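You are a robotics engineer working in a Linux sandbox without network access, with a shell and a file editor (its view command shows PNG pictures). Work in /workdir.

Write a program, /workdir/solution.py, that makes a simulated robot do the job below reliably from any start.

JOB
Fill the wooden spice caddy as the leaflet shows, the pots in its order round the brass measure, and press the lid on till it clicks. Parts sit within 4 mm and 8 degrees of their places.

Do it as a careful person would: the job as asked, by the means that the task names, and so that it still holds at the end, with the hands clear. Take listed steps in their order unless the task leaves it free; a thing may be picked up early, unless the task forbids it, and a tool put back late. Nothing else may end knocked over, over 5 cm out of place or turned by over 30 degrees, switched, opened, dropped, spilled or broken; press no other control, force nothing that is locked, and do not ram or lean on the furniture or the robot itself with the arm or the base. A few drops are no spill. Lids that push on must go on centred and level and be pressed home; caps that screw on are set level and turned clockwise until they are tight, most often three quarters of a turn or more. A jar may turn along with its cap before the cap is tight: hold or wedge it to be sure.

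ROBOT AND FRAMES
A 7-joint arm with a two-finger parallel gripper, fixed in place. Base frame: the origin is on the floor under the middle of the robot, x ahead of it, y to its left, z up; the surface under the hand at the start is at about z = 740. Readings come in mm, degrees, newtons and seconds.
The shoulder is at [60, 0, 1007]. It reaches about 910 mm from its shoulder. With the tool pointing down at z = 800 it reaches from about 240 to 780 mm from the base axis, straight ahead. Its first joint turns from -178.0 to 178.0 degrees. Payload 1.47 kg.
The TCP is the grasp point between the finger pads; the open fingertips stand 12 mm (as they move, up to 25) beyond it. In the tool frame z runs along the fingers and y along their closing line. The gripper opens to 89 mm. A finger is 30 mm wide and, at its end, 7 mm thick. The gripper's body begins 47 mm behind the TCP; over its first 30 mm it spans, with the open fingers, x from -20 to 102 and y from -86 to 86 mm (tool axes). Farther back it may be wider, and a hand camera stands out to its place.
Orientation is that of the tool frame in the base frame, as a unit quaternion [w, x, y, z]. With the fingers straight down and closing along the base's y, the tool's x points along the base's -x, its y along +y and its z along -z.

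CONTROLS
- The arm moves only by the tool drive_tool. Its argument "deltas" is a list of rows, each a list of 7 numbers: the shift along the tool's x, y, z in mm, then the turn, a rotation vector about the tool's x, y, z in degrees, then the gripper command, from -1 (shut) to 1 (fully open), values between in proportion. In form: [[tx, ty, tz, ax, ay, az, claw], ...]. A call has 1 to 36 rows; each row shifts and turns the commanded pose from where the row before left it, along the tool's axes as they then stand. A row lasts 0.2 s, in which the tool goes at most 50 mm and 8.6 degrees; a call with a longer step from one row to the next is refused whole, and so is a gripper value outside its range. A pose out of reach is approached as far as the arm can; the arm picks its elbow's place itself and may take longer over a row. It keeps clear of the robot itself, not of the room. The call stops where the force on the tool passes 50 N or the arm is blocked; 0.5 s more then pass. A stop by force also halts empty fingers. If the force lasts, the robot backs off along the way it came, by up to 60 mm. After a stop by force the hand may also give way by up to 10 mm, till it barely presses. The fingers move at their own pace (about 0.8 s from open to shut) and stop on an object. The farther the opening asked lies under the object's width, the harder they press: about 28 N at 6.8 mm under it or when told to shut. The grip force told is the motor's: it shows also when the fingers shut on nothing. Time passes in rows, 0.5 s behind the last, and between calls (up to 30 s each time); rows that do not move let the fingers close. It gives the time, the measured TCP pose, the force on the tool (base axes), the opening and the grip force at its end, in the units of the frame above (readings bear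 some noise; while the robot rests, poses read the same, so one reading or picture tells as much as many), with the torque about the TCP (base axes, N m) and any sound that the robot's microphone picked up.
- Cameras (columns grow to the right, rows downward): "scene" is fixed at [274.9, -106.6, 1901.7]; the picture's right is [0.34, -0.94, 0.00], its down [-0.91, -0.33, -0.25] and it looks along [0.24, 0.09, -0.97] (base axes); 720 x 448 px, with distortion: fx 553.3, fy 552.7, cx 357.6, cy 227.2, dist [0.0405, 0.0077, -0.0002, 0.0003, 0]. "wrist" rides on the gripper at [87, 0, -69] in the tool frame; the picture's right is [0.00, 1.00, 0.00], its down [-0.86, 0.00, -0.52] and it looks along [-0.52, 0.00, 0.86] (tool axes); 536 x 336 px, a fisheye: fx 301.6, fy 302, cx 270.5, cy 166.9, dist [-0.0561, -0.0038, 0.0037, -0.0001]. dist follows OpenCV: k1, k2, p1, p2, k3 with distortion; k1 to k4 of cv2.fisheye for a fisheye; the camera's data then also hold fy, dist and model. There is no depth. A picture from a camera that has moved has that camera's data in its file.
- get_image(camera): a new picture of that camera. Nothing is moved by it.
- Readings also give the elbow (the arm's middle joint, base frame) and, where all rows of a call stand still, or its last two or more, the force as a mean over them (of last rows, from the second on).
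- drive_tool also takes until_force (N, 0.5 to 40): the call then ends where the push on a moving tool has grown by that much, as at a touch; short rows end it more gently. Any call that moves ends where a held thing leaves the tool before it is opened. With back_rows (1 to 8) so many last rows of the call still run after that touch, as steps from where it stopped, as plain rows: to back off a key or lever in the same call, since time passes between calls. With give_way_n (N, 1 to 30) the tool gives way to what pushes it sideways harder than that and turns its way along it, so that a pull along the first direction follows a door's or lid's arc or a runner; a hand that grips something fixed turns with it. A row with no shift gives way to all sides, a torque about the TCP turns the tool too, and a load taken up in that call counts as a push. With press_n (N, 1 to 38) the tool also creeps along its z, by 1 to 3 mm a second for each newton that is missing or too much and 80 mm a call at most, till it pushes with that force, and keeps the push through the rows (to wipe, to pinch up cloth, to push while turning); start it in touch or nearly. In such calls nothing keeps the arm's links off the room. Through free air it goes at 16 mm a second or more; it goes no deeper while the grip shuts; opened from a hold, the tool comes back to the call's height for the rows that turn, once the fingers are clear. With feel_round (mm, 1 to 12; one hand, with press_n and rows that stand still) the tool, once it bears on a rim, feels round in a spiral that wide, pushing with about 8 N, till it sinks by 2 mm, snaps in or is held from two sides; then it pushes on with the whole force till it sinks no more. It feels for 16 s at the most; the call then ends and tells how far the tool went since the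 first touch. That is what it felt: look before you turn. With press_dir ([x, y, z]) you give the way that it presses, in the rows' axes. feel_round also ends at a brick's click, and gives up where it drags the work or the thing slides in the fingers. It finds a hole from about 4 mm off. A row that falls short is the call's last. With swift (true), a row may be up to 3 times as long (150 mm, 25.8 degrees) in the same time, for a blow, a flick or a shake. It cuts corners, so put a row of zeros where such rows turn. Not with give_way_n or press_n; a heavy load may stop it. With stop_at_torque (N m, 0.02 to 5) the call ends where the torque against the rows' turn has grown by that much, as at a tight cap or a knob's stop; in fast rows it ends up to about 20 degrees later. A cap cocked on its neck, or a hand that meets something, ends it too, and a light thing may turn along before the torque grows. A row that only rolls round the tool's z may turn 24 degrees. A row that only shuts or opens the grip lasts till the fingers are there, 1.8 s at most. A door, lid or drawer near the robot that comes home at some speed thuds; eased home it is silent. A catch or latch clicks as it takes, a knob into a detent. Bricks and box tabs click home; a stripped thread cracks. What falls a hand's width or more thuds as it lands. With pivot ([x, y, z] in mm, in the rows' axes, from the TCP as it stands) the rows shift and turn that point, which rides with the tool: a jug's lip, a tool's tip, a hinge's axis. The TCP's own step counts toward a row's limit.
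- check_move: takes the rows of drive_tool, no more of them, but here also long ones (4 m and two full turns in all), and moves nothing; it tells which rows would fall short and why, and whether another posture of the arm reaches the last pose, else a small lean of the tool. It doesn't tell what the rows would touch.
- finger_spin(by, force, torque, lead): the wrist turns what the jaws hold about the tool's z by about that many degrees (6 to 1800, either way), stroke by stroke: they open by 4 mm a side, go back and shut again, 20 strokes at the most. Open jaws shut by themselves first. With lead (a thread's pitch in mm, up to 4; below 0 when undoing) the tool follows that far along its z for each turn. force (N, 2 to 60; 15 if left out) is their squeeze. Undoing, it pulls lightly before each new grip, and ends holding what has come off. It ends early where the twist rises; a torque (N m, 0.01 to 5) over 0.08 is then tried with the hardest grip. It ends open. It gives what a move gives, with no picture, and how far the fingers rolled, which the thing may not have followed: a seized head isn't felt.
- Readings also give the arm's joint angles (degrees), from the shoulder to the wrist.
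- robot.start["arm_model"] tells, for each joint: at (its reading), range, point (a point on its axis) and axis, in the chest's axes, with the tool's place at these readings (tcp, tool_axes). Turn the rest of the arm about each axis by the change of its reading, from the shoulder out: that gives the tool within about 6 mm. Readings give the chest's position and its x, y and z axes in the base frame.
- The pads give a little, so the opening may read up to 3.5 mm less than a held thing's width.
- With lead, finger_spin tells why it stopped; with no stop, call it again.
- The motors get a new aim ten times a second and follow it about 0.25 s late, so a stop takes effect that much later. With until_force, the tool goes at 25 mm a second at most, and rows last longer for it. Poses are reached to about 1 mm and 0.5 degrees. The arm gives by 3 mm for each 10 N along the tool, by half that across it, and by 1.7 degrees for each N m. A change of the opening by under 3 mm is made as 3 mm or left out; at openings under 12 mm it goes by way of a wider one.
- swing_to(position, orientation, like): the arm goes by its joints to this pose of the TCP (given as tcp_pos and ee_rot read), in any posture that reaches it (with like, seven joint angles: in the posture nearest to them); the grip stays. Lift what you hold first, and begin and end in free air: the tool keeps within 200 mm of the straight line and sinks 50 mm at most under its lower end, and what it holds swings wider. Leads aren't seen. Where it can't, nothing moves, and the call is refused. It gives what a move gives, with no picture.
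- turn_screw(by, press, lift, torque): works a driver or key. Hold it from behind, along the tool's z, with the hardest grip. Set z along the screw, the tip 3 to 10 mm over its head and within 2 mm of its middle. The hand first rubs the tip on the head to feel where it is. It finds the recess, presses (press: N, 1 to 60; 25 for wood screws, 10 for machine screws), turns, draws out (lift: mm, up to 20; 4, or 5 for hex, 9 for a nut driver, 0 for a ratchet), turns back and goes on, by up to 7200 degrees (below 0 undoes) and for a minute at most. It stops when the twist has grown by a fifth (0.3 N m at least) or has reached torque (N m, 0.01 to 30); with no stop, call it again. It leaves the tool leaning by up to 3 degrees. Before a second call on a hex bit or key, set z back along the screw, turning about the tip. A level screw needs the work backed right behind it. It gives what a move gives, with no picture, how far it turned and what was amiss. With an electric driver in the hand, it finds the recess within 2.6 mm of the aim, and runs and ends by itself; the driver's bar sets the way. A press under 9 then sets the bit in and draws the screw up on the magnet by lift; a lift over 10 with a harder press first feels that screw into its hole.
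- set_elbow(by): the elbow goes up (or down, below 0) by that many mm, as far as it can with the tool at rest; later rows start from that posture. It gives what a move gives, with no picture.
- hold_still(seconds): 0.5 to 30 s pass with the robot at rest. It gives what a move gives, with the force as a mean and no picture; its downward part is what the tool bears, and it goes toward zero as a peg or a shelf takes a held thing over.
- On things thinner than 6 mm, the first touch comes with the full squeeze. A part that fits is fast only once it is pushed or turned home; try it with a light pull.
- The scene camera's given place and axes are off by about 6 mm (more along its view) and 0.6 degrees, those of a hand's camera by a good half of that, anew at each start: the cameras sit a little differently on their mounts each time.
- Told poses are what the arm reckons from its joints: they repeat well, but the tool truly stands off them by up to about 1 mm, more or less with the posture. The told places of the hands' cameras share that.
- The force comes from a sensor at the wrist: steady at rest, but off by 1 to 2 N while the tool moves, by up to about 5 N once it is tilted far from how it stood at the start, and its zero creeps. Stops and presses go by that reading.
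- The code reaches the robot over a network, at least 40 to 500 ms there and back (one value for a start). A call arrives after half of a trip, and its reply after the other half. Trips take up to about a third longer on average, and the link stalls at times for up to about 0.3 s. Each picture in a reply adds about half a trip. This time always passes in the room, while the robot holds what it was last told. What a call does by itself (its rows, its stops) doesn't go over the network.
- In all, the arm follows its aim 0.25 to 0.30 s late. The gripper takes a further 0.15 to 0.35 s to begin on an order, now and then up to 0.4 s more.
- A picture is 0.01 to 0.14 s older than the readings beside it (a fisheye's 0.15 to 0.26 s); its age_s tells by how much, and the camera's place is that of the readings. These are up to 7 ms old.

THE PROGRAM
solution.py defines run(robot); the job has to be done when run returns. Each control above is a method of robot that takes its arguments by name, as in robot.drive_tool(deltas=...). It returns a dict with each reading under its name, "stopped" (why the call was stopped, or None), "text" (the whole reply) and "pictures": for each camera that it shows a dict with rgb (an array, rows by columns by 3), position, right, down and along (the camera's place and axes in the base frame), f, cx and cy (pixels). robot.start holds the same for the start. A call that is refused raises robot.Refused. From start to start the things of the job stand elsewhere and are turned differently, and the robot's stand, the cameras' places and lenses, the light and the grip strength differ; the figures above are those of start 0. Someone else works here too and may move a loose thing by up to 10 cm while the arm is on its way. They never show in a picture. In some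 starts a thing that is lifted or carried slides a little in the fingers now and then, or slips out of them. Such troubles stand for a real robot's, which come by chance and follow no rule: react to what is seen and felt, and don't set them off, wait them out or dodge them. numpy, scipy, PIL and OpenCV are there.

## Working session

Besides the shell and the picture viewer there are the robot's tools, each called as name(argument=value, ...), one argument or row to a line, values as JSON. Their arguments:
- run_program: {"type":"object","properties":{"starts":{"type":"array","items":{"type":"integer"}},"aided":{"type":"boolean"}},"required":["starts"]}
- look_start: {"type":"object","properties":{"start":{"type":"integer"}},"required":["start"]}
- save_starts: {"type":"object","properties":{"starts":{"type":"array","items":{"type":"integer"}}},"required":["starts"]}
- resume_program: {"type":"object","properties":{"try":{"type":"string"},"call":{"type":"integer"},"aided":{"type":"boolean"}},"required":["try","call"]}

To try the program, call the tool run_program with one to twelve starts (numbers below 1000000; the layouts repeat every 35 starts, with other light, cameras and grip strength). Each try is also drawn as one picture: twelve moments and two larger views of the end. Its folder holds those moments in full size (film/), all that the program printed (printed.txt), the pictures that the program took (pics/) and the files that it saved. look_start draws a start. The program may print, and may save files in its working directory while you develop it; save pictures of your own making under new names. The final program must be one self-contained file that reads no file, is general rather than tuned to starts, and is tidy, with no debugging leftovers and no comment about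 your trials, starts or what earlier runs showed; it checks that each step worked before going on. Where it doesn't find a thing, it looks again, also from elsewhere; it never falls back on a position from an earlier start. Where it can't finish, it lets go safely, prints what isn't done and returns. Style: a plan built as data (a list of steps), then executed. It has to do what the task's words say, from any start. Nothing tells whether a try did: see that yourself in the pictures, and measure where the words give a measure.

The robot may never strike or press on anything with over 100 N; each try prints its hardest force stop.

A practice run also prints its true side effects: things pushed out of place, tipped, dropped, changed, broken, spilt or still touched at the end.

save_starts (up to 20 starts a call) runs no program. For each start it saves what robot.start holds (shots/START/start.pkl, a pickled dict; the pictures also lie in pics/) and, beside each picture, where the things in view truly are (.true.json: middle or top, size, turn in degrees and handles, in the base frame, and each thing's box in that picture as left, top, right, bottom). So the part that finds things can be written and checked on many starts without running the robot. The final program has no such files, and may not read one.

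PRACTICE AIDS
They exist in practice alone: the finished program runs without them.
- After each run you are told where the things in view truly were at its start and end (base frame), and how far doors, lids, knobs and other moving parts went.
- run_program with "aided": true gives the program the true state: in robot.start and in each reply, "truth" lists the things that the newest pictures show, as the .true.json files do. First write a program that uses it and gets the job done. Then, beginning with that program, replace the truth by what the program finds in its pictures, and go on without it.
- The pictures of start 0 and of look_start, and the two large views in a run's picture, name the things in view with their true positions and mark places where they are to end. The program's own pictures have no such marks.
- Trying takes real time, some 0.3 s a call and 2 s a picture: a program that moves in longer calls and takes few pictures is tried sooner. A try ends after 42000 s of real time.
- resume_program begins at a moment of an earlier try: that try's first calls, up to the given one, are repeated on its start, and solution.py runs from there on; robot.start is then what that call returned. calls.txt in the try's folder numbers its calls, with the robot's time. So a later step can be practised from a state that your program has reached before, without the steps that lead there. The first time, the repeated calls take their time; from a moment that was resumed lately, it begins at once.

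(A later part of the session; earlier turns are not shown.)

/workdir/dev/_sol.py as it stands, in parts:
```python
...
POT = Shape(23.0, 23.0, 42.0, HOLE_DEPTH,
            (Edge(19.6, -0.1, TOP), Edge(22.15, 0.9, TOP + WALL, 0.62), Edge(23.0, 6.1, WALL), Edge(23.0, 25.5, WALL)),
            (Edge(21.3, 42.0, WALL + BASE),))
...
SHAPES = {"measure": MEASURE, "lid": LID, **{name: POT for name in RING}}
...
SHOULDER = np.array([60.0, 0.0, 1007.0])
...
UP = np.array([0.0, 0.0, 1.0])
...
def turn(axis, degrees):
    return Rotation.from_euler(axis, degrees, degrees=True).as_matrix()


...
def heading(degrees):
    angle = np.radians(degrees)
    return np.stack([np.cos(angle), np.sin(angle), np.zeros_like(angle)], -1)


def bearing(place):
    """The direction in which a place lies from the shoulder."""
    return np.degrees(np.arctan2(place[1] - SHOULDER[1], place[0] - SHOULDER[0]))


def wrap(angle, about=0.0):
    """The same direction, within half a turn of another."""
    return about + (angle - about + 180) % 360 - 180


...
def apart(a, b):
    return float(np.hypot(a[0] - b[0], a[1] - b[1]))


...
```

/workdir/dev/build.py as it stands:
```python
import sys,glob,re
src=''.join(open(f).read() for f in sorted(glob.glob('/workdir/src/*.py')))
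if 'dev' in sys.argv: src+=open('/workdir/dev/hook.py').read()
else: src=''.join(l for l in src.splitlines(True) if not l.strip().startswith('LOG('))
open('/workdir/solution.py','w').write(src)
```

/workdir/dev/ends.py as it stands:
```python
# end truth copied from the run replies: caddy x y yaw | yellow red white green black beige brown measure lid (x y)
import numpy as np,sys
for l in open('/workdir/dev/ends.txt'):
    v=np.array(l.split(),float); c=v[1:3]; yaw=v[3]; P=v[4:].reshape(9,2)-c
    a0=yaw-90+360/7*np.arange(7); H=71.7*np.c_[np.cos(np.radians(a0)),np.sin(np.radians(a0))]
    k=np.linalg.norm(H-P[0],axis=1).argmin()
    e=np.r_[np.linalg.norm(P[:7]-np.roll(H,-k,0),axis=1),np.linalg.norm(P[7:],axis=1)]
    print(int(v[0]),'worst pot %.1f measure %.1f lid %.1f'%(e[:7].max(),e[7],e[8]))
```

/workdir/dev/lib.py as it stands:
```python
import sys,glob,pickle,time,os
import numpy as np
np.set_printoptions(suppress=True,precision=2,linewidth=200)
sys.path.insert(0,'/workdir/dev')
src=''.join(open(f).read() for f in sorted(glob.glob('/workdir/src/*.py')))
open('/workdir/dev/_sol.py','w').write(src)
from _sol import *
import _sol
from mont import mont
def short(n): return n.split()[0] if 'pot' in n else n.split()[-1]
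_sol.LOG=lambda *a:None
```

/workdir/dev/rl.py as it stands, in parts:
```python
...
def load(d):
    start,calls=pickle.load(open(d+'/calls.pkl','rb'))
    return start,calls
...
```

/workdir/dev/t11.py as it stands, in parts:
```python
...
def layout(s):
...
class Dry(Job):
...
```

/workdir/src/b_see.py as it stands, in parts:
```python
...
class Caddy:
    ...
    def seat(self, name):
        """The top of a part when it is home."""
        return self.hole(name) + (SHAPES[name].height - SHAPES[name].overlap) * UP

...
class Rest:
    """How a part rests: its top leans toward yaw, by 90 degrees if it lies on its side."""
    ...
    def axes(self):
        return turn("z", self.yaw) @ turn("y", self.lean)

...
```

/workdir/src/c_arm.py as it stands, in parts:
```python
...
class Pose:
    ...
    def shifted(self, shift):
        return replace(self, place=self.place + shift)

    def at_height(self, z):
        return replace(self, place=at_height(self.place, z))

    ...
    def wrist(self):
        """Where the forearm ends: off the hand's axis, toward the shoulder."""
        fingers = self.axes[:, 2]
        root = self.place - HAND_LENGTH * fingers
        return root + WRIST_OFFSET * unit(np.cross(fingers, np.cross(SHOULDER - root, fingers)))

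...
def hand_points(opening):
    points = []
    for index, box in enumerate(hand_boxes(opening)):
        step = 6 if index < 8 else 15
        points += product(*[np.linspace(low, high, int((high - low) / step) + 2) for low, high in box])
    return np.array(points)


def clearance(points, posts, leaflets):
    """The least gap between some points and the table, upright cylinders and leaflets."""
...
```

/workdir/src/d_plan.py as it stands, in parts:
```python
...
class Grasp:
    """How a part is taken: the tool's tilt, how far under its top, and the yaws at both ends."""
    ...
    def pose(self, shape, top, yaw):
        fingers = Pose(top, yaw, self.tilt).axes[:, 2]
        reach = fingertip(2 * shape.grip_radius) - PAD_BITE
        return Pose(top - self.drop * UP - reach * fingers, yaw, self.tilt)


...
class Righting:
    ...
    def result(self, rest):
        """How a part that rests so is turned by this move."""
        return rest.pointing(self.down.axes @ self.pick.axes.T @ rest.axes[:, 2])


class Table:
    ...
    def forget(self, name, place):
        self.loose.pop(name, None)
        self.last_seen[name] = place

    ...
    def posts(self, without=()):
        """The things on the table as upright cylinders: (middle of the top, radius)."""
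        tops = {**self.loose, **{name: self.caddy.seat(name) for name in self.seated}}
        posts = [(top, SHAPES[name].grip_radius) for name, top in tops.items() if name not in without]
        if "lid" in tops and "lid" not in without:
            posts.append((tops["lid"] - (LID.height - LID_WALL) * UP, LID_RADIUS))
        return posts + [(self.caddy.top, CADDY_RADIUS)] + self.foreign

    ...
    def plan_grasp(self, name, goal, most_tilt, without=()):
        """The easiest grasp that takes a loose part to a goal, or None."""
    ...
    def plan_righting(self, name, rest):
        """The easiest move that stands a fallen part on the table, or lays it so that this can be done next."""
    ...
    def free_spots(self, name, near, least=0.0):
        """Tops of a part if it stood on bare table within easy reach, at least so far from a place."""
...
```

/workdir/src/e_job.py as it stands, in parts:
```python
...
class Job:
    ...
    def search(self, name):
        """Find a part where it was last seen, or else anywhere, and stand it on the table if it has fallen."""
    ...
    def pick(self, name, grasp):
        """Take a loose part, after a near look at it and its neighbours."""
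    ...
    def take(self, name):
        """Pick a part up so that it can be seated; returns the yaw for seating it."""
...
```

run_program(
  starts=[1074,1075,1076,1077,1078,1079,1080,1081,1082,1083,1084],
)

```text
start 1074: the program ran to its end; ended at 349 s after 180 calls; force stops 0; side effects: none; picture: runs/025_start1074/film.png
truly, at the start (base frame, mm): round wooden spice caddy middle [650.0, -298.0, 757.0], turned -87.0 degrees; yellow turmeric pot middle [616.0, -121.0, 761.0], turned 111.0 degrees; red chilli pot middle [698.0, -56.0, 761.0], turned 173.0 degrees; white salt pot middle [669.0, 69.0, 761.0], turned -63.0 degrees; green fennel pot middle [859.0, 43.0, 761.0], turned -37.0 degrees; black mustard pot middle [475.0, -211.0, 761.0], turned 33.0 degrees; beige coriander pot middle [475.0, -327.0, 761.0], turned -145.0 degrees; brown cumin pot middle [546.0, 29.0, 761.0], turned 33.0 degrees; brass measure middle [418.0, -445.0, 760.0], turned -50.0 degrees; wooden window lid middle [628.0, -577.0, 777.0], turned 79.0 degrees; blue guide ring middle [545.0, 180.0, 745.0], turned -134.0 degrees; white studded wheel middle [555.0, 270.0, 747.0], turned 107.0 degrees; white studded wheel middle [635.0, 180.0, 747.0], turned 141.0 degrees; black spacer middle [640.0, 270.0, 745.0], turned 158.0 degrees; docker axle middle [605.0, 380.0, 848.0], turned -90.0 degrees; beech handle middle [715.0, 265.0, 776.0], turned 90.0 degrees
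truly, at the end (base frame, mm): round wooden spice caddy middle [650.0, -298.0, 757.0], turned -87.0 degrees; yellow turmeric pot middle [577.0, -301.0, 781.0], turned 48.0 degrees; red chilli pot middle [607.0, -356.0, 781.0], turned 145.0 degrees; white salt pot middle [668.0, -367.0, 781.0], turned -71.0 degrees; green fennel pot middle [715.0, -326.0, 781.0], turned -92.0 degrees; black mustard pot middle [712.0, -264.0, 781.0], turned 38.0 degrees; beige coriander pot middle [662.0, -227.0, 781.0], turned -127.0 degrees; brown cumin pot middle [602.0, -244.0, 781.0], turned 5.0 degrees; brass measure middle [649.0, -298.0, 780.0], turned -26.0 degrees; wooden window lid middle [650.0, -298.0, 804.0], turned 97.0 degrees; spice caddy leaflet middle [884.0, -300.0, 873.0], turned -90.0 degrees
The caddy is filled and its lid has clicked home.

start 1075: the program ran to its end; ended at 441 s after 201 calls; force stops 0; side effects: none; picture: runs/025_start1075/film.png
truly, at the start (base frame, mm): round wooden spice caddy middle [402.0, 21.0, 757.0], turned 174.0 degrees; yellow turmeric pot middle [635.0, 93.0, 761.0], turned 163.0 degrees; red chilli pot middle [560.0, 273.0, 761.0], turned 10.0 degrees; white salt pot middle [789.0, 316.0, 761.0], turned 71.0 degrees; green fennel pot middle [668.0, 427.0, 761.0], turned 11.0 degrees; black mustard pot middle [367.0, 203.0, 761.0], turned -39.0 degrees; beige coriander pot middle [640.0, 173.0, 761.0], turned -5.0 degrees; brown cumin pot middle [721.0, 32.0, 761.0], turned 28.0 degrees; brass measure middle [678.0, -81.0, 760.0], turned 17.0 degrees; wooden window lid middle [589.0, -289.0, 777.0], turned -99.0 degrees; blue guide ring middle [545.0, 530.0, 745.0], turned -134.0 degrees
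truly, at the end (base frame, mm): round wooden spice caddy middle [402.0, 21.0, 757.0], turned 174.0 degrees; yellow turmeric pot middle [330.0, 13.0, 781.0], turned 86.0 degrees; red chilli pot middle [363.0, -40.0, 781.0], turned -26.0 degrees; white salt pot middle [425.0, -46.0, 781.0], turned 48.0 degrees; green fennel pot middle [471.0, -1.0, 781.0], turned -70.0 degrees; black mustard pot middle [461.0, 60.0, 781.0], turned -64.0 degrees; beige coriander pot middle [408.0, 93.0, 781.0], turned -7.0 degrees; brown cumin pot middle [349.0, 71.0, 781.0], turned -2.0 degrees; brass measure middle [401.0, 21.0, 780.0], turned 28.0 degrees; wooden window lid middle [402.0, 21.0, 804.0], turned -68.0 degrees
check the filling and set the lid on: a move was stopped in row 7: the held thing left the tool
The caddy is filled and its lid has clicked home.

start 1076: the program ran to its end; ended at 341 s after 178 calls; force stops 0; side effects: none; picture: runs/025_start1076/film.png
truly, at the start (base frame, mm): round wooden spice caddy middle [669.0, 15.0, 757.0], turned 83.0 degrees; yellow turmeric pot middle [464.0, 244.0, 761.0], turned -53.0 degrees; red chilli pot middle [467.0, -33.0, 761.0], turned 163.0 degrees; white salt pot middle [642.0, 375.0, 761.0], turned 50.0 degrees; green fennel pot middle [499.0, 44.0, 761.0], turned 71.0 degrees; black mustard pot middle [586.0, 202.0, 761.0], turned -34.0 degrees; beige coriander pot middle [746.0, 227.0, 761.0], turned -15.0 degrees; brown cumin pot middle [756.0, 376.0, 761.0], turned -25.0 degrees; brass measure middle [398.0, 121.0, 760.0], turned -178.0 degrees; wooden window lid middle [672.0, -248.0, 777.0], turned 82.0 degrees; blue guide ring middle [595.0, 480.0, 745.0], turned -134.0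 degrees
truly, at the end (base frame, mm): round wooden spice caddy middle [669.0, 15.0, 757.0], turned 83.0 degrees; yellow turmeric pot middle [601.0, -8.0, 781.0], turned -140.0 degrees; red chilli pot middle [644.0, -54.0, 781.0], turned 163.0 degrees; white salt pot middle [707.0, -47.0, 781.0], turned 34.0 degrees; green fennel pot middle [739.0, 7.0, 781.0], turned 35.0 degrees; black mustard pot middle [720.0, 65.0, 781.0], turned -49.0 degrees; beige coriander pot middle [661.0, 86.0, 781.0], turned -24.0 degrees; brown cumin pot middle [608.0, 54.0, 781.0], turned -47.0 degrees; brass measure middle [669.0, 15.0, 780.0], turned 163.0 degrees; wooden window lid middle [669.0, 15.0, 804.0], turned 111.0 degrees; spice caddy leaflet middle [934.0, 0.0, 873.0], turned -90.0 degrees
check the filling and set the lid on: the fingers missed the lid
check the filling and set the lid on: the lid stands differently than planned for
The caddy is filled and its lid has clicked home.

start 1077: the program ran to its end; ended at 530 s after 238 calls; force stops 0; side effects: none; picture: runs/025_start1077/film.png
truly, at the start (base frame, mm): round wooden spice caddy middle [620.0, 112.0, 757.0], turned -90.0 degrees; yellow turmeric pot middle [762.0, 455.0, 761.0], turned -124.0 degrees; red chilli pot middle [429.0, 270.0, 761.0], turned -53.0 degrees; white salt pot middle [612.0, 302.0, 761.0], turned 42.0 degrees; green fennel pot middle [745.0, 317.0, 761.0], turned 7.0 degrees; black mustard pot middle [536.0, 388.0, 761.0], turned 88.0 degrees; beige coriander pot middle [505.0, 483.0, 761.0], turned -141.0 degrees; brown cumin pot middle [610.0, 441.0, 761.0], turned 80.0 degrees; brass measure middle [436.0, 138.0, 760.0], turned -161.0 degrees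; wooden window lid middle [609.0, -195.0, 777.0], turned 49.0 degrees
truly, at the end (base frame, mm): round wooden spice caddy middle [620.0, 112.0, 757.0], turned -90.0 degrees; yellow turmeric pot middle [548.0, 112.0, 781.0], turned -83.0 degrees; red chilli pot middle [575.0, 56.0, 781.0], turned -80.0 degrees; white salt pot middle [635.0, 42.0, 781.0], turned 17.0 degrees; green fennel pot middle [684.0, 80.0, 781.0], turned 30.0 degrees; black mustard pot middle [685.0, 143.0, 781.0], turned 51.0 degrees; beige coriander pot middle [636.0, 182.0, 781.0], turned 135.0 degrees; brown cumin pot middle [576.0, 169.0, 781.0], turned 61.0 degrees; brass measure middle [620.0, 112.0, 780.0], turned -169.0 degrees; wooden window lid middle [620.0, 112.0, 804.0], turned 79.0 degrees; spice caddy leaflet middle [884.0, 100.0, 873.0], turned -90.0 degrees
seat the beige pot: a move was stopped in row 4: the held thing left the tool
seat the red pot: the red pot stands differently than planned for
The caddy is filled and its lid has clicked home.

start 1078: the program ran to its end; ended at 350 s after 182 calls; force stops 0; side effects: none; picture: runs/025_start1078/film.png
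truly, at the start (base frame, mm): round wooden spice caddy middle [636.0, 7.0, 757.0], turned -105.0 degrees; yellow turmeric pot middle [674.0, 358.0, 761.0], turned -140.0 degrees; red chilli pot middle [449.0, 183.0, 761.0], turned 100.0 degrees; white salt pot middle [575.0, 327.0, 761.0], turned -36.0 degrees; green fennel pot middle [677.0, 240.0, 761.0], turned -1.0 degrees; black mustard pot middle [488.0, 264.0, 761.0], turned 165.0 degrees; beige coriander pot middle [818.0, 285.0, 761.0], turned 54.0 degrees; brown cumin pot middle [567.0, 204.0, 761.0], turned 70.0 degrees; brass measure middle [365.0, -56.0, 760.0], turned 79.0 degrees; wooden window lid middle [605.0, -269.0, 777.0], turned 2.0 degrees
truly, at the end (base frame, mm): round wooden spice caddy middle [636.0, 7.0, 757.0], turned -105.0 degrees; yellow turmeric pot middle [568.0, 27.0, 781.0], turned -108.0 degrees; red chilli pot middle [579.0, -34.0, 781.0], turned 71.0 degrees; white salt pot middle [634.0, -63.0, 781.0], turned -75.0 degrees; green fennel pot middle [691.0, -38.0, 781.0], turned 14.0 degrees; black mustard pot middle [707.0, 22.0, 781.0], turned 120.0 degrees; beige coriander pot middle [669.0, 72.0, 781.0], turned 50.0 degrees; brown cumin pot middle [608.0, 75.0, 781.0], turned 55.0 degrees; brass measure middle [637.0, 8.0, 780.0], turned 90.0 degrees; wooden window lid middle [636.0, 7.0, 803.0], turned 29.0 degrees; spice caddy leaflet middle [884.0, 0.0, 873.0], turned -90.0 degrees
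The caddy is filled and its lid has clicked home.

start 1079: the program ran to its end; ended at 497 s after 236 calls; force stops 0; side effects: none; picture: runs/025_start1079/film.png
truly, at the start (base frame, mm): round wooden spice caddy middle [688.0, -79.0, 757.0], turned -89.0 degrees; yellow turmeric pot middle [642.0, 83.0, 761.0], turned -42.0 degrees; red chilli pot middle [528.0, -36.0, 761.0], turned 46.0 degrees; white salt pot middle [757.0, 109.0, 761.0], turned 26.0 degrees; green fennel pot middle [648.0, 168.0, 761.0], turned -125.0 degrees; black mustard pot middle [506.0, 284.0, 761.0], turned 143.0 degrees; beige coriander pot middle [747.0, 225.0, 761.0], turned -69.0 degrees; brown cumin pot middle [911.0, 190.0, 761.0], turned 24.0 degrees; brass measure middle [510.0, 63.0, 760.0], turned 176.0 degrees; wooden window lid middle [595.0, -346.0, 777.0], turned 12.0 degrees; blue guide ring middle [595.0, 380.0, 745.0], turned -134.0 degrees; white studded wheel middle [605.0, 470.0, 747.0], turned 107.0 degrees
truly, at the end (base frame, mm): round wooden spice caddy middle [688.0, -79.0, 757.0], turned -89.0 degrees; yellow turmeric pot middle [616.0, -79.0, 781.0], turned -123.0 degrees; red chilli pot middle [643.0, -135.0, 781.0], turned 37.0 degrees; white salt pot middle [704.0, -149.0, 781.0], turned 14.0 degrees; green fennel pot middle [753.0, -109.0, 781.0], turned 170.0 degrees; black mustard pot middle [752.0, -47.0, 781.0], turned 106.0 degrees; beige coriander pot middle [703.0, -8.0, 781.0], turned -88.0 degrees; brown cumin pot middle [642.0, -23.0, 781.0], turned -126.0 degrees; brass measure middle [687.0, -79.0, 780.0], turned 161.0 degrees; wooden window lid middle [688.0, -79.0, 804.0], turned 39.0 degrees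; spice caddy leaflet middle [934.0, -100.0, 873.0], turned -90.0 degrees
seat the brown pot: a move was stopped in row 7: the held thing left the tool
check the filling and set the lid on: a move was stopped in row 7: the held thing left the tool
The caddy is filled and its lid has clicked home.

start 1080: the program ran to its end; ended at 371 s after 184 calls; force stops 0; side effects: none; picture: runs/025_start1080/film.png
truly, at the start (base frame, mm): round wooden spice caddy middle [624.0, -69.0, 757.0], turned -167.0 degrees; yellow turmeric pot middle [751.0, 334.0, 761.0], turned -46.0 degrees; red chilli pot middle [707.0, 169.0, 761.0], turned -4.0 degrees; white salt pot middle [467.0, 183.0, 761.0], turned -92.0 degrees; green fennel pot middle [635.0, 288.0, 761.0], turned 82.0 degrees; black mustard pot middle [852.0, 244.0, 761.0], turned -46.0 degrees; beige coriander pot middle [622.0, 126.0, 761.0], turned -88.0 degrees; brown cumin pot middle [367.0, 67.0, 761.0], turned -110.0 degrees; brass measure middle [534.0, 126.0, 760.0], turned -157.0 degrees; wooden window lid middle [594.0, -380.0, 777.0], turned 159.0 degrees
truly, at the end (base frame, mm): round wooden spice caddy middle [624.0, -69.0, 757.0], turned -167.0 degrees; yellow turmeric pot middle [560.0, -37.0, 781.0], turned -16.0 degrees; red chilli pot middle [560.0, -99.0, 781.0], turned -30.0 degrees; white salt pot middle [608.0, -138.0, 781.0], turned -130.0 degrees; green fennel pot middle [670.0, -124.0, 781.0], turned 78.0 degrees; black mustard pot middle [697.0, -67.0, 781.0], turned -65.0 degrees; beige coriander pot middle [669.0, -11.0, 781.0], turned -102.0 degrees; brown cumin pot middle [608.0, 3.0, 781.0], turned -123.0 degrees; brass measure middle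 [625.0, -68.0, 780.0], turned -179.0 degrees; wooden window lid middle [624.0, -68.0, 804.0], turned -172.0 degrees; spice caddy leaflet middle [884.0, -50.0, 873.0], turned -90.0 degrees
The caddy is filled and its lid has clicked home.

start 1081: the program ran to its end; ended at 351 s after 178 calls; force stops 0; side effects: none; picture: runs/025_start1081/film.png
truly, at the start (base frame, mm): round wooden spice caddy middle [529.0, -48.0, 757.0], turned 3.0 degrees; yellow turmeric pot middle [639.0, 187.0, 761.0], turned -11.0 degrees; red chilli pot middle [316.0, 201.0, 761.0], turned -52.0 degrees; white salt pot middle [816.0, 312.0, 761.0], turned 118.0 degrees; green fennel pot middle [689.0, 70.0, 761.0], turned -8.0 degrees; black mustard pot middle [539.0, 312.0, 761.0], turned 45.0 degrees; beige coriander pot middle [478.0, 119.0, 761.0], turned 0.0 degrees; brown cumin pot middle [693.0, 339.0, 761.0], turned 84.0 degrees; brass measure middle [457.0, -250.0, 760.0], turned -14.0 degrees; wooden window lid middle [626.0, -373.0, 777.0], turned 168.0 degrees
truly, at the end (base frame, mm): round wooden spice caddy middle [529.0, -48.0, 757.0], turned 3.0 degrees; yellow turmeric pot middle [458.0, -34.0, 781.0], turned 36.0 degrees; red chilli pot middle [474.0, -95.0, 781.0], turned -104.0 degrees; white salt pot middle [532.0, -119.0, 781.0], turned 82.0 degrees; green fennel pot middle [588.0, -89.0, 781.0], turned -74.0 degrees; black mustard pot middle [598.0, -28.0, 781.0], turned 4.0 degrees; beige coriander pot middle [557.0, 19.0, 781.0], turned -14.0 degrees; brown cumin pot middle [495.0, 16.0, 781.0], turned 58.0 degrees; wooden window lid middle [529.0, -48.0, 803.0], turned -164.0 degrees
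The caddy is filled and its lid has clicked home.

start 1082: the program ran to its end; ended at 316 s after 178 calls; force stops 0; side effects: none; picture: runs/025_start1082/film.png
truly, at the start (base frame, mm): round wooden spice caddy middle [517.0, 24.0, 757.0], turned 85.0 degrees; yellow turmeric pot middle [554.0, 355.0, 761.0], turned -120.0 degrees; red chilli pot middle [707.0, 75.0, 761.0], turned -32.0 degrees; white salt pot middle [644.0, 194.0, 761.0], turned 48.0 degrees; green fennel pot middle [824.0, 332.0, 761.0], turned -75.0 degrees; black mustard pot middle [538.0, 219.0, 761.0], turned 35.0 degrees; beige coriander pot middle [657.0, 313.0, 761.0], turned 60.0 degrees; brown cumin pot middle [405.0, 217.0, 761.0], turned 159.0 degrees; brass measure middle [547.0, -160.0, 760.0], turned 0.0 degrees; wooden window lid middle [658.0, -341.0, 777.0], turned 95.0 degrees
truly, at the end (base frame, mm): round wooden spice caddy middle [517.0, 24.0, 757.0], turned 85.0 degrees; yellow turmeric pot middle [450.0, -1.0, 781.0], turned 150.0 degrees; red chilli pot middle [496.0, -43.0, 781.0], turned -69.0 degrees; white salt pot middle [557.0, -35.0, 781.0], turned 51.0 degrees; green fennel pot middle [589.0, 19.0, 781.0], turned -108.0 degrees; black mustard pot middle [566.0, 77.0, 781.0], turned 18.0 degrees; beige coriander pot middle [507.0, 96.0, 781.0], turned 44.0 degrees; brown cumin pot middle [455.0, 61.0, 781.0], turned 136.0 degrees; wooden window lid middle [517.0, 24.0, 804.0], turned 128.0 degrees; spice caddy leaflet middle [871.0, 50.0, 873.0], turned -90.0 degrees
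The caddy is filled and its lid has clicked home.

start 1083: the program ran to its end; ended at 220 s after 94 calls; force stops 0; side effects: none; picture: runs/025_start1083/film.png
truly, at the start (base frame, mm): round wooden spice caddy middle [652.0, 46.0, 757.0], turned -94.0 degrees; yellow turmeric pot middle [465.0, 381.0, 761.0], turned -113.0 degrees; red chilli pot middle [394.0, 72.0, 761.0], turned -11.0 degrees; white salt pot middle [763.0, 276.0, 761.0], turned 49.0 degrees; green fennel pot middle [656.0, 367.0, 761.0], turned -106.0 degrees; black mustard pot middle [574.0, 303.0, 761.0], turned 101.0 degrees; beige coriander pot middle [460.0, 210.0, 761.0], turned 4.0 degrees; brown cumin pot middle [673.0, 243.0, 761.0], turned -164.0 degrees; brass measure middle [436.0, 0.0, 760.0], turned 139.0 degrees; wooden window lid middle [580.0, -244.0, 777.0], turned 99.0 degrees
truly, at the end (base frame, mm): round wooden spice caddy middle [652.0, 46.0, 757.0], turned -94.0 degrees; yellow turmeric pot middle [465.0, 381.0, 761.0], turned -113.0 degrees; red chilli pot middle [394.0, 72.0, 761.0], turned -11.0 degrees; white salt pot middle [836.0, 253.0, 761.0], turned 50.0 degrees; green fennel pot middle [714.0, 9.0, 781.0], turned -92.0 degrees; black mustard pot middle [718.0, 72.0, 781.0], turned 67.0 degrees; beige coriander pot middle [673.0, 115.0, 781.0], turned -13.0 degrees; brown cumin pot middle [673.0, 243.0, 761.0], turned -164.0 degrees; brass measure middle [651.0, 45.0, 780.0], turned 144.0 degrees; wooden window lid middle [580.0, -244.0, 777.0], turned 99.0 degrees; spice caddy leaflet middle [884.0, 0.0, 873.0], turned -90.0 degrees; red guide ring middle [730.0, 470.0, 745.0], turned 90.0 degrees; white studded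 wheel middle [635.0, 480.0, 747.0], turned 141.0 degrees; beech handle middle [715.0, 565.0, 776.0], turned 90.0 degrees; blue guide ring middle [545.0, 480.0, 745.0], turned -134.0 degrees; black spacer middle [640.0, 570.0, 745.0], turned 158.0 degrees
seat the white pot: the fingers missed the white pot
seat the white pot: the white pot stands differently than planned for
seat the white pot: the white pot stands differently than planned for
seat the white pot: the white pot can't be reached
seat the white pot: the white pot can't be reached
seat the white pot: the white pot can't be reached
Not done: seat the white pot; seat the brown pot; seat the red pot; seat the yellow pot; check the filling and set the lid on; press the lid till it clicks; take the hand away

start 1084: the program ran to its end; ended at 375 s after 194 calls; force stops 0; side effects: none; picture: runs/025_start1084/film.png
truly, at the start (base frame, mm): round wooden spice caddy middle [642.0, -44.0, 757.0], turned -85.0 degrees; yellow turmeric pot middle [560.0, 330.0, 761.0], turned -127.0 degrees; red chilli pot middle [703.0, 330.0, 761.0], turned 50.0 degrees; white salt pot middle [868.0, 274.0, 761.0], turned 169.0 degrees; green fennel pot middle [541.0, 154.0, 761.0], turned -77.0 degrees; black mustard pot middle [651.0, 167.0, 761.0], turned 43.0 degrees; beige coriander pot middle [404.0, 153.0, 761.0], turned -136.0 degrees; brown cumin pot middle [452.0, 1.0, 761.0], turned 93.0 degrees; brass measure middle [401.0, -85.0, 760.0], turned 175.0 degrees; wooden window lid middle [519.0, -359.0, 777.0], turned 74.0 degrees
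truly, at the end (base frame, mm): round wooden spice caddy middle [642.0, -44.0, 757.0], turned -85.0 degrees; yellow turmeric pot middle [571.0, -49.0, 781.0], turned 129.0 degrees; red chilli pot middle [603.0, -103.0, 781.0], turned 13.0 degrees; white salt pot middle [665.0, -111.0, 781.0], turned 155.0 degrees; green fennel pot middle [710.0, -68.0, 781.0], turned -141.0 degrees; black mustard pot middle [704.0, -6.0, 781.0], turned 27.0 degrees; beige coriander pot middle [652.0, 29.0, 781.0], turned -157.0 degrees; brown cumin pot middle [593.0, 9.0, 781.0], turned 93.0 degrees; brass measure middle [643.0, -44.0, 780.0], turned -177.0 degrees; wooden window lid middle [643.0, -43.0, 804.0], turned 102.0 degrees; spice caddy leaflet middle [881.0, -63.0, 873.0], turned -91.0 degrees
check the filling and set the lid on: the fingers missed the lid
check the filling and set the lid on: the lid stands differently than planned for
The caddy is filled and its lid has clicked home.
```

View /workdir/runs/025_start1083/film.png

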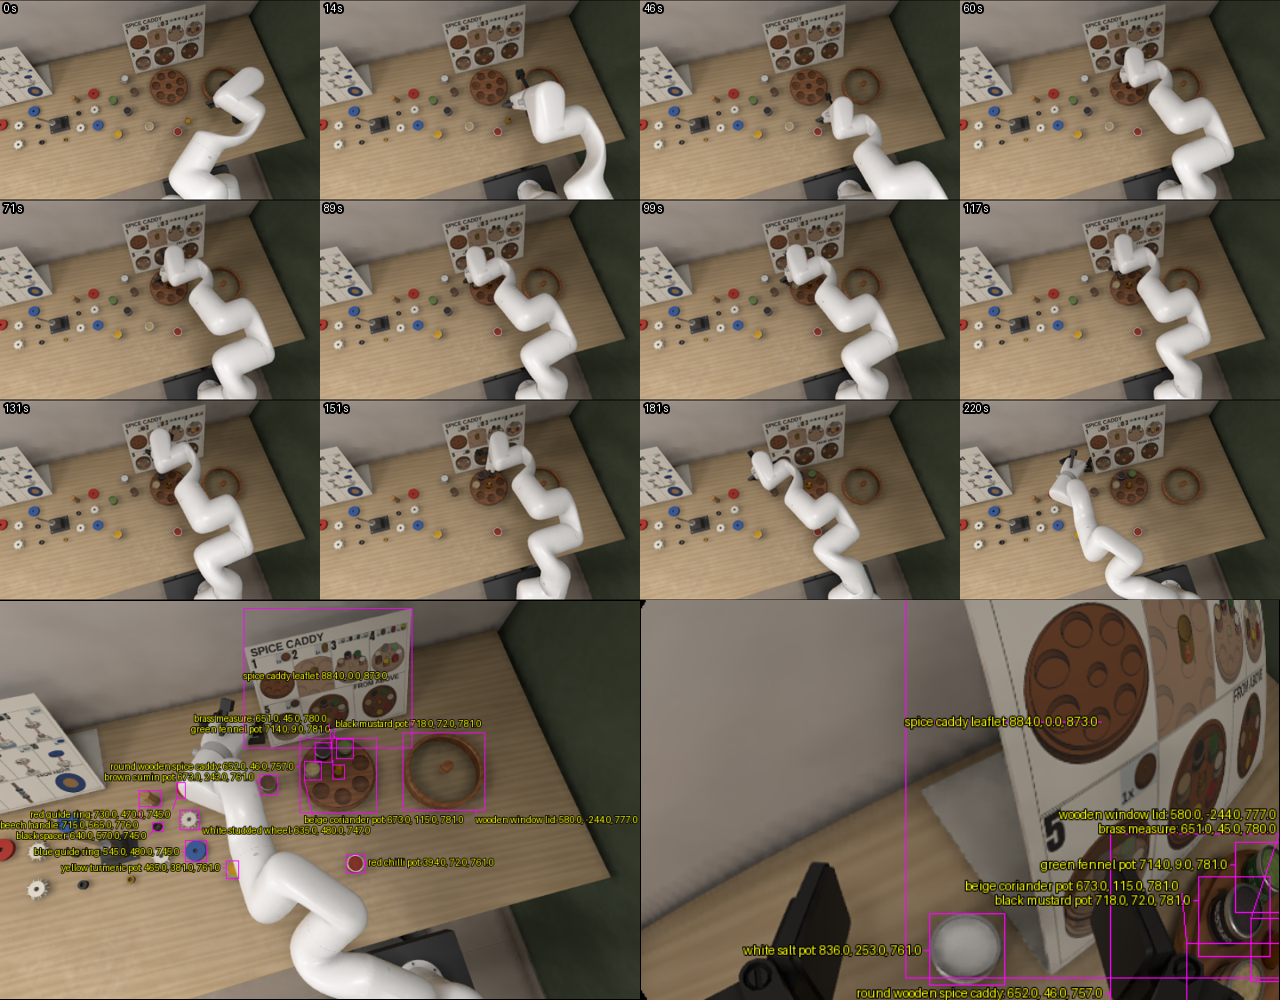

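```bash
cd /workdir; cat >> dev/ends.txt <<'E'
1074 650 -298 -87 577 -301 607 -356 668 -367 715 -326 712 -264 662 -227 602 -244 649 -298 650 -298
1075 402 21 174 330 13 363 -40 425 -46 471 -1 461 60 408 93 349 71 401 21 402 21
1076 669 15 83 601 -8 644 -54 707 -47 739 7 720 65 661 86 608 54 669 15 669 15
1077 620 112 -90 548 112 575 56 635 42 684 80 685 143 636 182 576 169 620 112 620 112
1078 636 7 -105 568 27 579 -34 634 -63 691 -38 707 22 669 72 608 75 637 8 636 7
1079 688 -79 -89 616 -79 643 -135 704 -149 753 -109 752 -47 703 -8 642 -23 687 -79 688 -79
1080 624 -69 -167 560 -37 560 -99 608 -138 670 -124 697 -67 669 -11 608 3 625 -68 624 -68
1081 529 -48 3 458 -34 474 -95 532 -119 588 -89 598 -28 557 19 495 16 529 -48 529 -48
1082 517 24 85 450 -1 496 -43 557 -35 589 19 566 77 507 96 455 61 517 24 517 24
1084 642 -44 -85 571 -49 603 -103 665 -111 710 -68 704 -6 652 29 593 9 643 -44 643 -43
E
python3 dev/ends.py | tail -10; cp solution.py solution_v5.py; cp -r src src_v5; python3 dev/build.py dev; cat dev/t11.py
```

```text
1074 worst pot 1.6 measure 1.0 lid 0.0
1075 worst pot 1.9 measure 1.0 lid 0.0
1076 worst pot 1.7 measure 0.0 lid 0.0
1077 worst pot 1.2 measure 0.0 lid 0.0
1078 worst pot 2.4 measure 1.4 lid 0.0
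1079 worst pot 1.5 measure 1.0 lid 0.0
1080 worst pot 2.2 measure 1.4 lid 1.0
1081 worst pot 1.8 measure 0.0 lid 0.0
1082 worst pot 1.6 measure 0.0 lid 0.0
1084 worst pot 2.0 measure 1.0 lid 1.4
from lib import *
import json
LF={}
for d in glob.glob('/workdir/runs/007_*'):
    for l in pickle.load(open(d+'/explore.pkl','rb')):
        for t in l['truth']:
            if t['name']=='spice caddy leaflet': LF[int(d.split('start')[1])]=t
LF[22]={'centre':[930,-146],'yaw':-90}
def layout(s):
    T={}
    for c in('scene','wrist'):
        for t in json.load(open(f'/workdir/shots/{s}/pics/000_{c}.true.json'))['things']:
            T[short(t['name'])]=t
            if t['name']=='spice caddy leaflet': LF[s]=t
    j=Table()
    j.caddy=Caddy(np.r_[T['caddy']['centre'][:2],774.],180+(T['caddy']['yaw']+90+25.7)%(360/7)-25.7)
    j.loose={n:np.r_[T[n]['centre'][:2],T[n]['foot_top_z'][1]] for n in SHAPES}
    j.leaflets=[(np.array([LF[s]['centre'][0]-96.5,LF[s]['centre'][1],740]),LF[s]['yaw']+90)] if s in LF else [(np.array([max(787,j.caddy.top[0]+129),j.caddy.top[1]-20,740]),0)]
    j.bare=((ROOM.points[...,0]>290)&(ROOM.points[...,1]<330)).astype(float)
    return j
class Dry(Job):
    def __init__(s,t): s.table=t; s.o=[]
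    def pick(s,name,g): s.o.append('%s(%d,%d)'%(name,g.tilt,g.pick_yaw-bearing(s.table.loose[name]))) if g.tilt>10 else 0; s.n=name; del s.table.loose[name]
    def put_down(s,top,yaw): s.table.loose[s.n]=top; s.o.append('>')
if __name__=='__main__':
  for s in map(int,sys.argv[1:]) if sys.argv[1:] else range(35):
    j=layout(s); t0=time.time(); d=Dry(j)
    for n in('measure','beige','black','green','white','brown','red','yellow','lid'):
        try: d.take(n)
        except Setback as e: d.o.append('FAIL '+str(e)); j.loose.pop(n,0)
        j.seated.append(n)
    print(s,'' if s in LF else '?',*d.o,round(time.time()-t0,1))
```

run_program(
  starts=[1083],
  aided=true,
)

```text
start 1083: the program ran to its end; ended at 419 s after 199 calls; force stops 0; side effects: none; picture: runs/026_start1083/film.png
truly, at the start (base frame, mm): round wooden spice caddy middle [652.0, 46.0, 757.0], turned -94.0 degrees; yellow turmeric pot middle [465.0, 381.0, 761.0], turned -113.0 degrees; red chilli pot middle [394.0, 72.0, 761.0], turned -11.0 degrees; white salt pot middle [763.0, 276.0, 761.0], turned 49.0 degrees; green fennel pot middle [656.0, 367.0, 761.0], turned -106.0 degrees; black mustard pot middle [574.0, 303.0, 761.0], turned 101.0 degrees; beige coriander pot middle [460.0, 210.0, 761.0], turned 4.0 degrees; brown cumin pot middle [673.0, 243.0, 761.0], turned -164.0 degrees; brass measure middle [436.0, 0.0, 760.0], turned 139.0 degrees; wooden window lid middle [580.0, -244.0, 777.0], turned 99.0 degrees
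truly, at the end (base frame, mm): round wooden spice caddy middle [652.0, 46.0, 757.0], turned -94.0 degrees; yellow turmeric pot middle [579.0, 51.0, 781.0], turned -86.0 degrees; red chilli pot middle [603.0, -7.0, 781.0], turned -24.0 degrees; white salt pot middle [662.0, -25.0, 781.0], turned 25.0 degrees; green fennel pot middle [715.0, 10.0, 781.0], turned -92.0 degrees; black mustard pot middle [719.0, 72.0, 781.0], turned 67.0 degrees; beige coriander pot middle [673.0, 114.0, 781.0], turned -13.0 degrees; brown cumin pot middle [611.0, 106.0, 781.0], turned -176.0 degrees; brass measure middle [651.0, 46.0, 780.0], turned 144.0 degrees; wooden window lid middle [652.0, 46.0, 803.0], turned 136.0 degrees; spice caddy leaflet middle [884.0, 0.0, 873.0], turned -90.0 degrees
check the filling and set the lid on: a move was stopped in row 7: the held thing left the tool
check the filling and set the lid on: the fingers missed the lid
check the filling and set the lid on: the lid stands differently than planned for
The caddy is filled and its lid has clicked home.
```

```bash
cd /workdir/dev; grep -h " loose " ../runs/026_start1083/log.txt | sed 's/.*}//'; cat > t33.py <<'E'
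from t11 import *
t=layout(33); print(t.leaflets)
for n in ('measure','beige','black','green'): t.loose.pop(n); t.seated.append(n)
t.loose['white']=np.array([836,253,782.])
import copy as cp
for lf in ([788,0,740,0],[788,4,740,0],[788,8,740,0],[788,12,740,0],[786,4,740,2]):
    t.leaflets=[(np.array(lf[:3],float),lf[3])]
    print(lf,t.plan_grasp('white',t.caddy.seat('white'),30),t.plan_grasp('white',t.free_spots('white',t.loose['white'])[0],65))
t.leaflets=[(np.array([788,0,740.]),0)]
top=t.loose['white']
for tilt in range(0,70,10):
    row=[]
    for off in range(-130,131,10):
        p=Grasp(tilt,9.).pose(POT,top,bearing(top)+off); sl=min(p.slack,p.shifted(70*UP).slack)
        r=min(clearance(p.place+hand_points(62.)@p.axes.T,t.posts(('white',)),t.leaflets),clearance(p.wrist[None],[],t.leaflets)-50)
        row.append('%4d'%r if sl>3 else '   .')
    print(tilt,*row)
t=layout(16); print(t.leaflets,t.loose['yellow'])
E
python3 t33.py; python3 t11.py 16 1 22 29 20 13; ls ../runs/025_start1083/pics | tail -8
```

```text
 (([788.  -2. 740.] 0.00) ([996. 436. 740.] 0.00) ([ 994. -530.  740.] 0.00))
[(array([787.,  26., 740.]), 0)]
[788, 0, 740, 0] None None
[788, 4, 740, 0] None None
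[788, 8, 740, 0] None None
[788, 12, 740, 0] None None
[786, 4, 740, 2] None None
0    .    .    .    .    .    .    .    .    .    .    .    .    .    .    .    .    .    .    .    .    .    .    .    .    .    .    .
10    .    .    .    .    .    .    .    .    .    .    .    .    .    .    .    .    .    .    .    .    .    .    .    .    .    .    .
20    .    .    .    .    .    .    .    .    .    .    .    .    .    .    .    .    .    .    .    .    .    .    .    .    .    .    .
30    .    .    .    .    .    .    .    .    .    .   -8  -14  -15  -18  -23  -34  -38    .    .    .    .    .    .    .    .    .    .
40    .    .    .    .    .    .    .    .    .   -6   -7   -9  -16  -19  -23  -31  -40  -44    .    .    .    .    .    .    .    .    .
50    .    .    .    .    .    .    .    .   -2   -5   -7   -7  -13  -19  -24  -28  -40  -46  -51    .    .    .    .    .    .    .    .
60    .    .    .    .    .    .    .    .   -1   -4   -6   -7  -10  -18  -24  -28  -41  -50  -55    .    .    .    .    .    .    .    .
[(array([754.5, -80. , 740. ]), 1.0)] [866. 184. 782.]
16  yellow(60,-45) > 1.0
1  green(20,0) white(65,-30) > 0.9
22  green(50,-25) > 1.0
29 ? brown(60,-25) > 1.0
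20 ? brown(65,-30) > 1.0
13 ? white(50,0) > 0.6
102_wrist.json
102_wrist.png
104_wrist.json
104_wrist.png
114_wrist.json
114_wrist.png
116_wrist.json
116_wrist.png
```

```bash
cd /workdir/dev; cat > t34.py <<'E'
from rl import *
import re
for d in sorted(glob.glob('../runs/0*_start*')):
    if not os.path.exists(d+'/calls.pkl') or not os.path.exists(d+'/log.txt'): continue
    try: s,c=load(d)
    except Exception: continue
    T={}; held=set()
    for i,r in enumerate([s]+[x[2] for x in c]):
        for t in r.get('truth') or []:
            n=short(t['name'])
            if n in T and n in SHAPES or n=='caddy' and n in T:
                a,b=np.array(T[n]['centre']),np.array(t['centre'])
                if 20<apart(a,b)<110 and abs(a[2]-b[2])<1.5 and t['tilt']==0 and T[n]['tilt']==0 and b[2]<779 and i-T[n]['i']<14:
                    R=lambda k:(T[k]['size'][0]/2)
                    gaps=sorted((round(apart(b,T[k]['centre'])-R(k)-R(n)),k) for k in T if k!=n and k!='leaflet' and T[k]['centre'][2]<779)
                    print(d[8:],i,n,a[:2],b[:2],'dist %d'%apart(a,b),'r %d -> %d'%(apart(a,SHOULDER),apart(b,SHOULDER)),gaps[:1],'turn',t['yaw']-T[n]['yaw'])
            if n in SHAPES or n in('caddy',): T[n]=dict(t,i=i)
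E
python3 t34.py
```

```text
014_start15 42 beige [713. -50.] [745. -23.] dist 41 r 654 -> 685 [(74, 'green')] turn -6.0
014_start15 66 black [ 410. -365.] [ 468. -330.] dist 67 r 505 -> 524 [(30, 'brown')] turn -4.0
017_start27 126 yellow [762. 455.] [731. 367.] dist 93 r 836 -> 764 [(146, 'caddy')] turn 1.0
017_start3 36 beige [651. 150.] [655. 208.] dist 58 r 609 -> 630 [(22, 'green')] turn -1.0
018_start14 98 brown [ 427. -249.] [ 456. -201.] dist 56 r 443 -> 444 [(67, 'caddy')] turn 1.0
018_start14 99 brown [ 456. -201.] [ 472. -176.] dist 29 r 444 -> 448 [(69, 'caddy')] turn 3.0
018_start23 81 white [733. 375.] [819. 388.] dist 86 r 770 -> 852 [(68, 'brown')] turn 0.0
018_start28 63 black [488. 264.] [449. 312.] dist 61 r 502 -> 498 [(81, 'white')] turn 4.0
018_start29 36 beige [747. 225.] [797. 253.] dist 57 r 722 -> 779 [(84, 'brown')] turn -3.0
018_start29 37 beige [797. 253.] [822. 267.] dist 28 r 779 -> 807 [(72, 'brown')] turn 0.0
019_start10 36 beige [663. 264.] [616. 221.] dist 63 r 658 -> 598 [(15, 'brown')] turn 1.0
019_start12 21 measure [ 440. -150.] [ 371. -160.] dist 69 r 408 -> 349 [(155, 'caddy')] turn 2.0
019_start5 36 beige [658. 338.] [596. 352.] dist 63 r 686 -> 641 [(49, 'brown')] turn 8.0
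020_start6 125 red [534. 231.] [514. 168.] dist 66 r 527 -> 484 [(56, 'caddy')] turn -1.0
021_start25 121 beige [640. 173.] [703. 161.] dist 64 r 605 -> 662 [(50, 'yellow')] turn 0.0
021_start34 54 lid [ 519. -359.] [ 540. -453.] dist 96 r 582 -> 660 [(136, 'measure')] turn 2.0
022_start16 68 green [588. 233.] [636. 200.] dist 58 r 577 -> 609 [(92, 'white')] turn -2.0
022_start16 69 green [636. 200.] [667. 177.] dist 38 r 609 -> 632 [(69, 'white')] turn -3.0
026_start1083 164 lid [ 581. -252.] [ 515. -301.] dist 82 r 578 -> 545 [(156, 'caddy')] turn 0.0
```

```bash
cd /workdir/dev; cat > t35.py <<'E'
from t11 import *
import re
from multiprocessing import Pool
LEAF={}
for d in sorted(glob.glob('../runs/0*_start*/log.txt')):
    n=int(d.split('start')[1].split('/')[0])%35; L=open(d).read().splitlines()
    l=[l for l in L if ' loose ' in l]
    if not l: continue
    LL=[(np.array(a.split(),float),float(b)) for a,b in re.findall(r'\(\[([^\]]*)\] (\S+?)\)',l[0].split('}')[1])]
    cal=np.array(re.search(r'\(\[(.*?)\] (\S+)\)',[l for l in L if ' calib ' in l][0])[1].split(),float)
    if LL: LEAF[n]=[min(LL,key=lambda x:apart(x[0],cal))]
ORDER=('measure','beige','black','green','white','brown','red','yellow','lid')
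def leaf_gap(t,p):
    back,side,_=(p-t.leaflets[0][0])@turn('z',t.leaflets[0][1])
    return np.hypot(max(-back,0),max(abs(side)-210,0)),back
def case(a):
    s,seed=a; rng=np.random.default_rng(seed*100+s); t=layout(s); t.leaflets=LEAF[s]
    k=rng.integers(9); n=ORDER[k]
    for m in ORDER[:k]: t.loose.pop(m); t.seated.append(m)
    for _ in range(200):
        p=t.loose[n]+rng.uniform(40,100)*heading(rng.uniform(0,360)); R=SHAPES[n].radius
        if min(apart(p,q)-r for q,r in t.posts((n,)))-R>12 and leaf_gap(t,p)[0]-R>12 and apart(p,SHOULDER)<890 and p[0]>290+R: break
    else: return None
    t.loose[n]=p; d=Dry(t); lg=leaf_gap(t,p); q=p.copy()
    try: d.take(n); ok=True
    except Setback as e: ok=False
    return s,seed,n,q[:2].round(),round(apart(q,SHOULDER)),round(lg[0]-R),round(lg[1]),ok,' '.join(d.o)
if __name__=='__main__':
    print(len(LEAF))
    R=[r for r in Pool(2).map(case,[(s,k) for s in range(35) for k in range(int(sys.argv[1]))],5) if r]
    print(len(R),'fail',sum(not r[7] for r in R))
    for r in R:
        if not r[7]: print(*r)
E
time python3 t35.py 40
```

```text
34multiprocessing.pool.RemoteTraceback: 
"""
Traceback (most recent call last):
  File "/workdir/dev/t35.py", line 17, in case
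    s,seed=a; rng=np.random.default_rng(seed*100+s); t=layout(s); t.leaflets=LEAF[s]
                                                                             ~~~~^^^
KeyError: 31
"""

The above exception was the direct cause of the following exception:

Traceback (most recent call last):
  File "/workdir/dev/t35.py", line 30, in <module>
    R=[r for r in Pool(2).map(case,[(s,k) for s in range(35) for k in range(int(sys.argv[1]))],5) if r]
                  ~~~~~~~~~~~^^^^^^^^^^^^^^^^^^^^^^^^^^^^^^^^^^^^^^^^^^^^^^^^^^^^^^^^^^^^^^^^^^^^
KeyError: 31

real	1m52.623s
user	3m32.871s
sys	0m1.727s
```

```bash
cd /workdir/dev; sed -i 's/t.leaflets=LEAF\[s\]/t.leaflets=LEAF.get(s,t.leaflets)/' t35.py; ls -d ../runs/*start31; time python3 t35.py 40
```

```text
../runs/007_start31
34
1400 fail 13
3 1 white [895. 307.] 890 174 55 False 
4 31 white [872. 179.] 832 18 61 False 
13 20 white [919. 227.] 888 26 135 False 
16 9 yellow [821. 170.] 780 13 67 False 
16 13 yellow [916. 179.] 875 22 162 False 
17 31 white [823. 254.] 804 19 37 False 
18 33 brown [895. 268.] 877 33 107 False 
27 39 green [837. 352.] 853 19 49 False 
29 14 brown [878. 147.] 831 14 38 False 
30 5 black [894. 220.] 862 37 104 False 
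30 22 black [835. 195.] 799 12 45 False 
32 10 green [878. 331.] 882 48 102 False 
34 20 white [884. 188.] 845 19 98 False 
real	1m47.077s
user	3m22.515s
sys	0m1.916s
```

```bash
cd /workdir/dev; cat > t36.py <<'E'
from t35 import *
def case2(a):
    s,seed=a; rng=np.random.default_rng(seed*100+s+7); t=layout(s); t.leaflets=LEAF.get(s,t.leaflets)
    k=rng.integers(8); n=ORDER[k]
    for m in ORDER[:k]: t.loose.pop(m); t.seated.append(m)
    for _ in range(200):
        share=rng.choice([0,rng.uniform(0,1)])
        p=t.loose[n]*(1-share)+share*t.caddy.seat(n)+rng.uniform(0,60)*heading(rng.uniform(0,360)); R=SHAPES[n].radius
        if min(apart(p,q)-r for q,r in t.posts((n,)))-R>6 and leaf_gap(t,p)[0]-R>6 and p[0]>290+R: break
    else: return None
    t.forget(n,p); rest=Rest(at_height(p,740+R),rng.uniform(0,360),90); r0=rest; o=[]; ok=False
    for _ in range(4):
        try: m=t.plan_righting(n,rest)
        except Setback as e: break
        rest=replace(m.result(rest),middle=at_height(m.spot,740+R)); o.append('t%d>%d lean %d;'%(m.pick.tilt,m.down.tilt,rest.lean))
        if rest.lean<45: ok=True; break
        rest=replace(rest,lean=90 if rest.lean<135 else 180)
    return s,seed,n,p[:2].round(),'r',round(apart(p,SHOULDER)),'yaw',round(wrap(r0.yaw-bearing(p))),'leaf',round(leaf_gap(t,p)[0]-R),'post',round(min(apart(p,q)-r for q,r in t.posts((n,)))-R),ok,' '.join(o)
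if __name__=='__main__':
    R=[r for r in Pool(2).map(case2,[(s,k) for s in range(35) for k in range(int(sys.argv[1]))],5) if r]
    print(len(R),'fail',sum(not r[-2] for r in R), 'moves',np.bincount([r[-1].count(';') for r in R]))
    for r in R:
        if not r[-2]: print(*r)
E
time python3 t36.py 10
```

```text
350 fail 12 moves [ 12 244  94]
1 5 white [845. 306.] r 843 yaw 94 leaf 21 post 125 False 
9 0 white [908. -91.] r 853 yaw 22 leaf 14 post 185 False 
11 5 black [845.  18.] r 786 yaw 104 leaf 10 post 81 False 
13 4 white [882. 350.] r 893 yaw 135 leaf 149 post 190 False 
18 5 brown [839. 266.] r 824 yaw -177 leaf 31 post 194 False 
20 9 brown [892. 219.] r 860 yaw 39 leaf 36 post 200 False 
29 3 green [729.  62.] r 672 yaw 101 leaf 88 post 9 False 
30 3 black [892. 221.] r 861 yaw -151 leaf 38 post 135 False 
30 7 black [871. 226.] r 842 yaw 115 leaf 43 post 115 False 
31 3 white [864. 332.] r 870 yaw -134 leaf 149 post 125 False 
34 4 white [897. 257.] r 876 yaw 153 leaf 88 post 162 False 
34 7 white [868. 299.] r 862 yaw 64 leaf 130 post 122 False 
real	3m13.725s
user	6m15.475s
sys	0m5.790s
```

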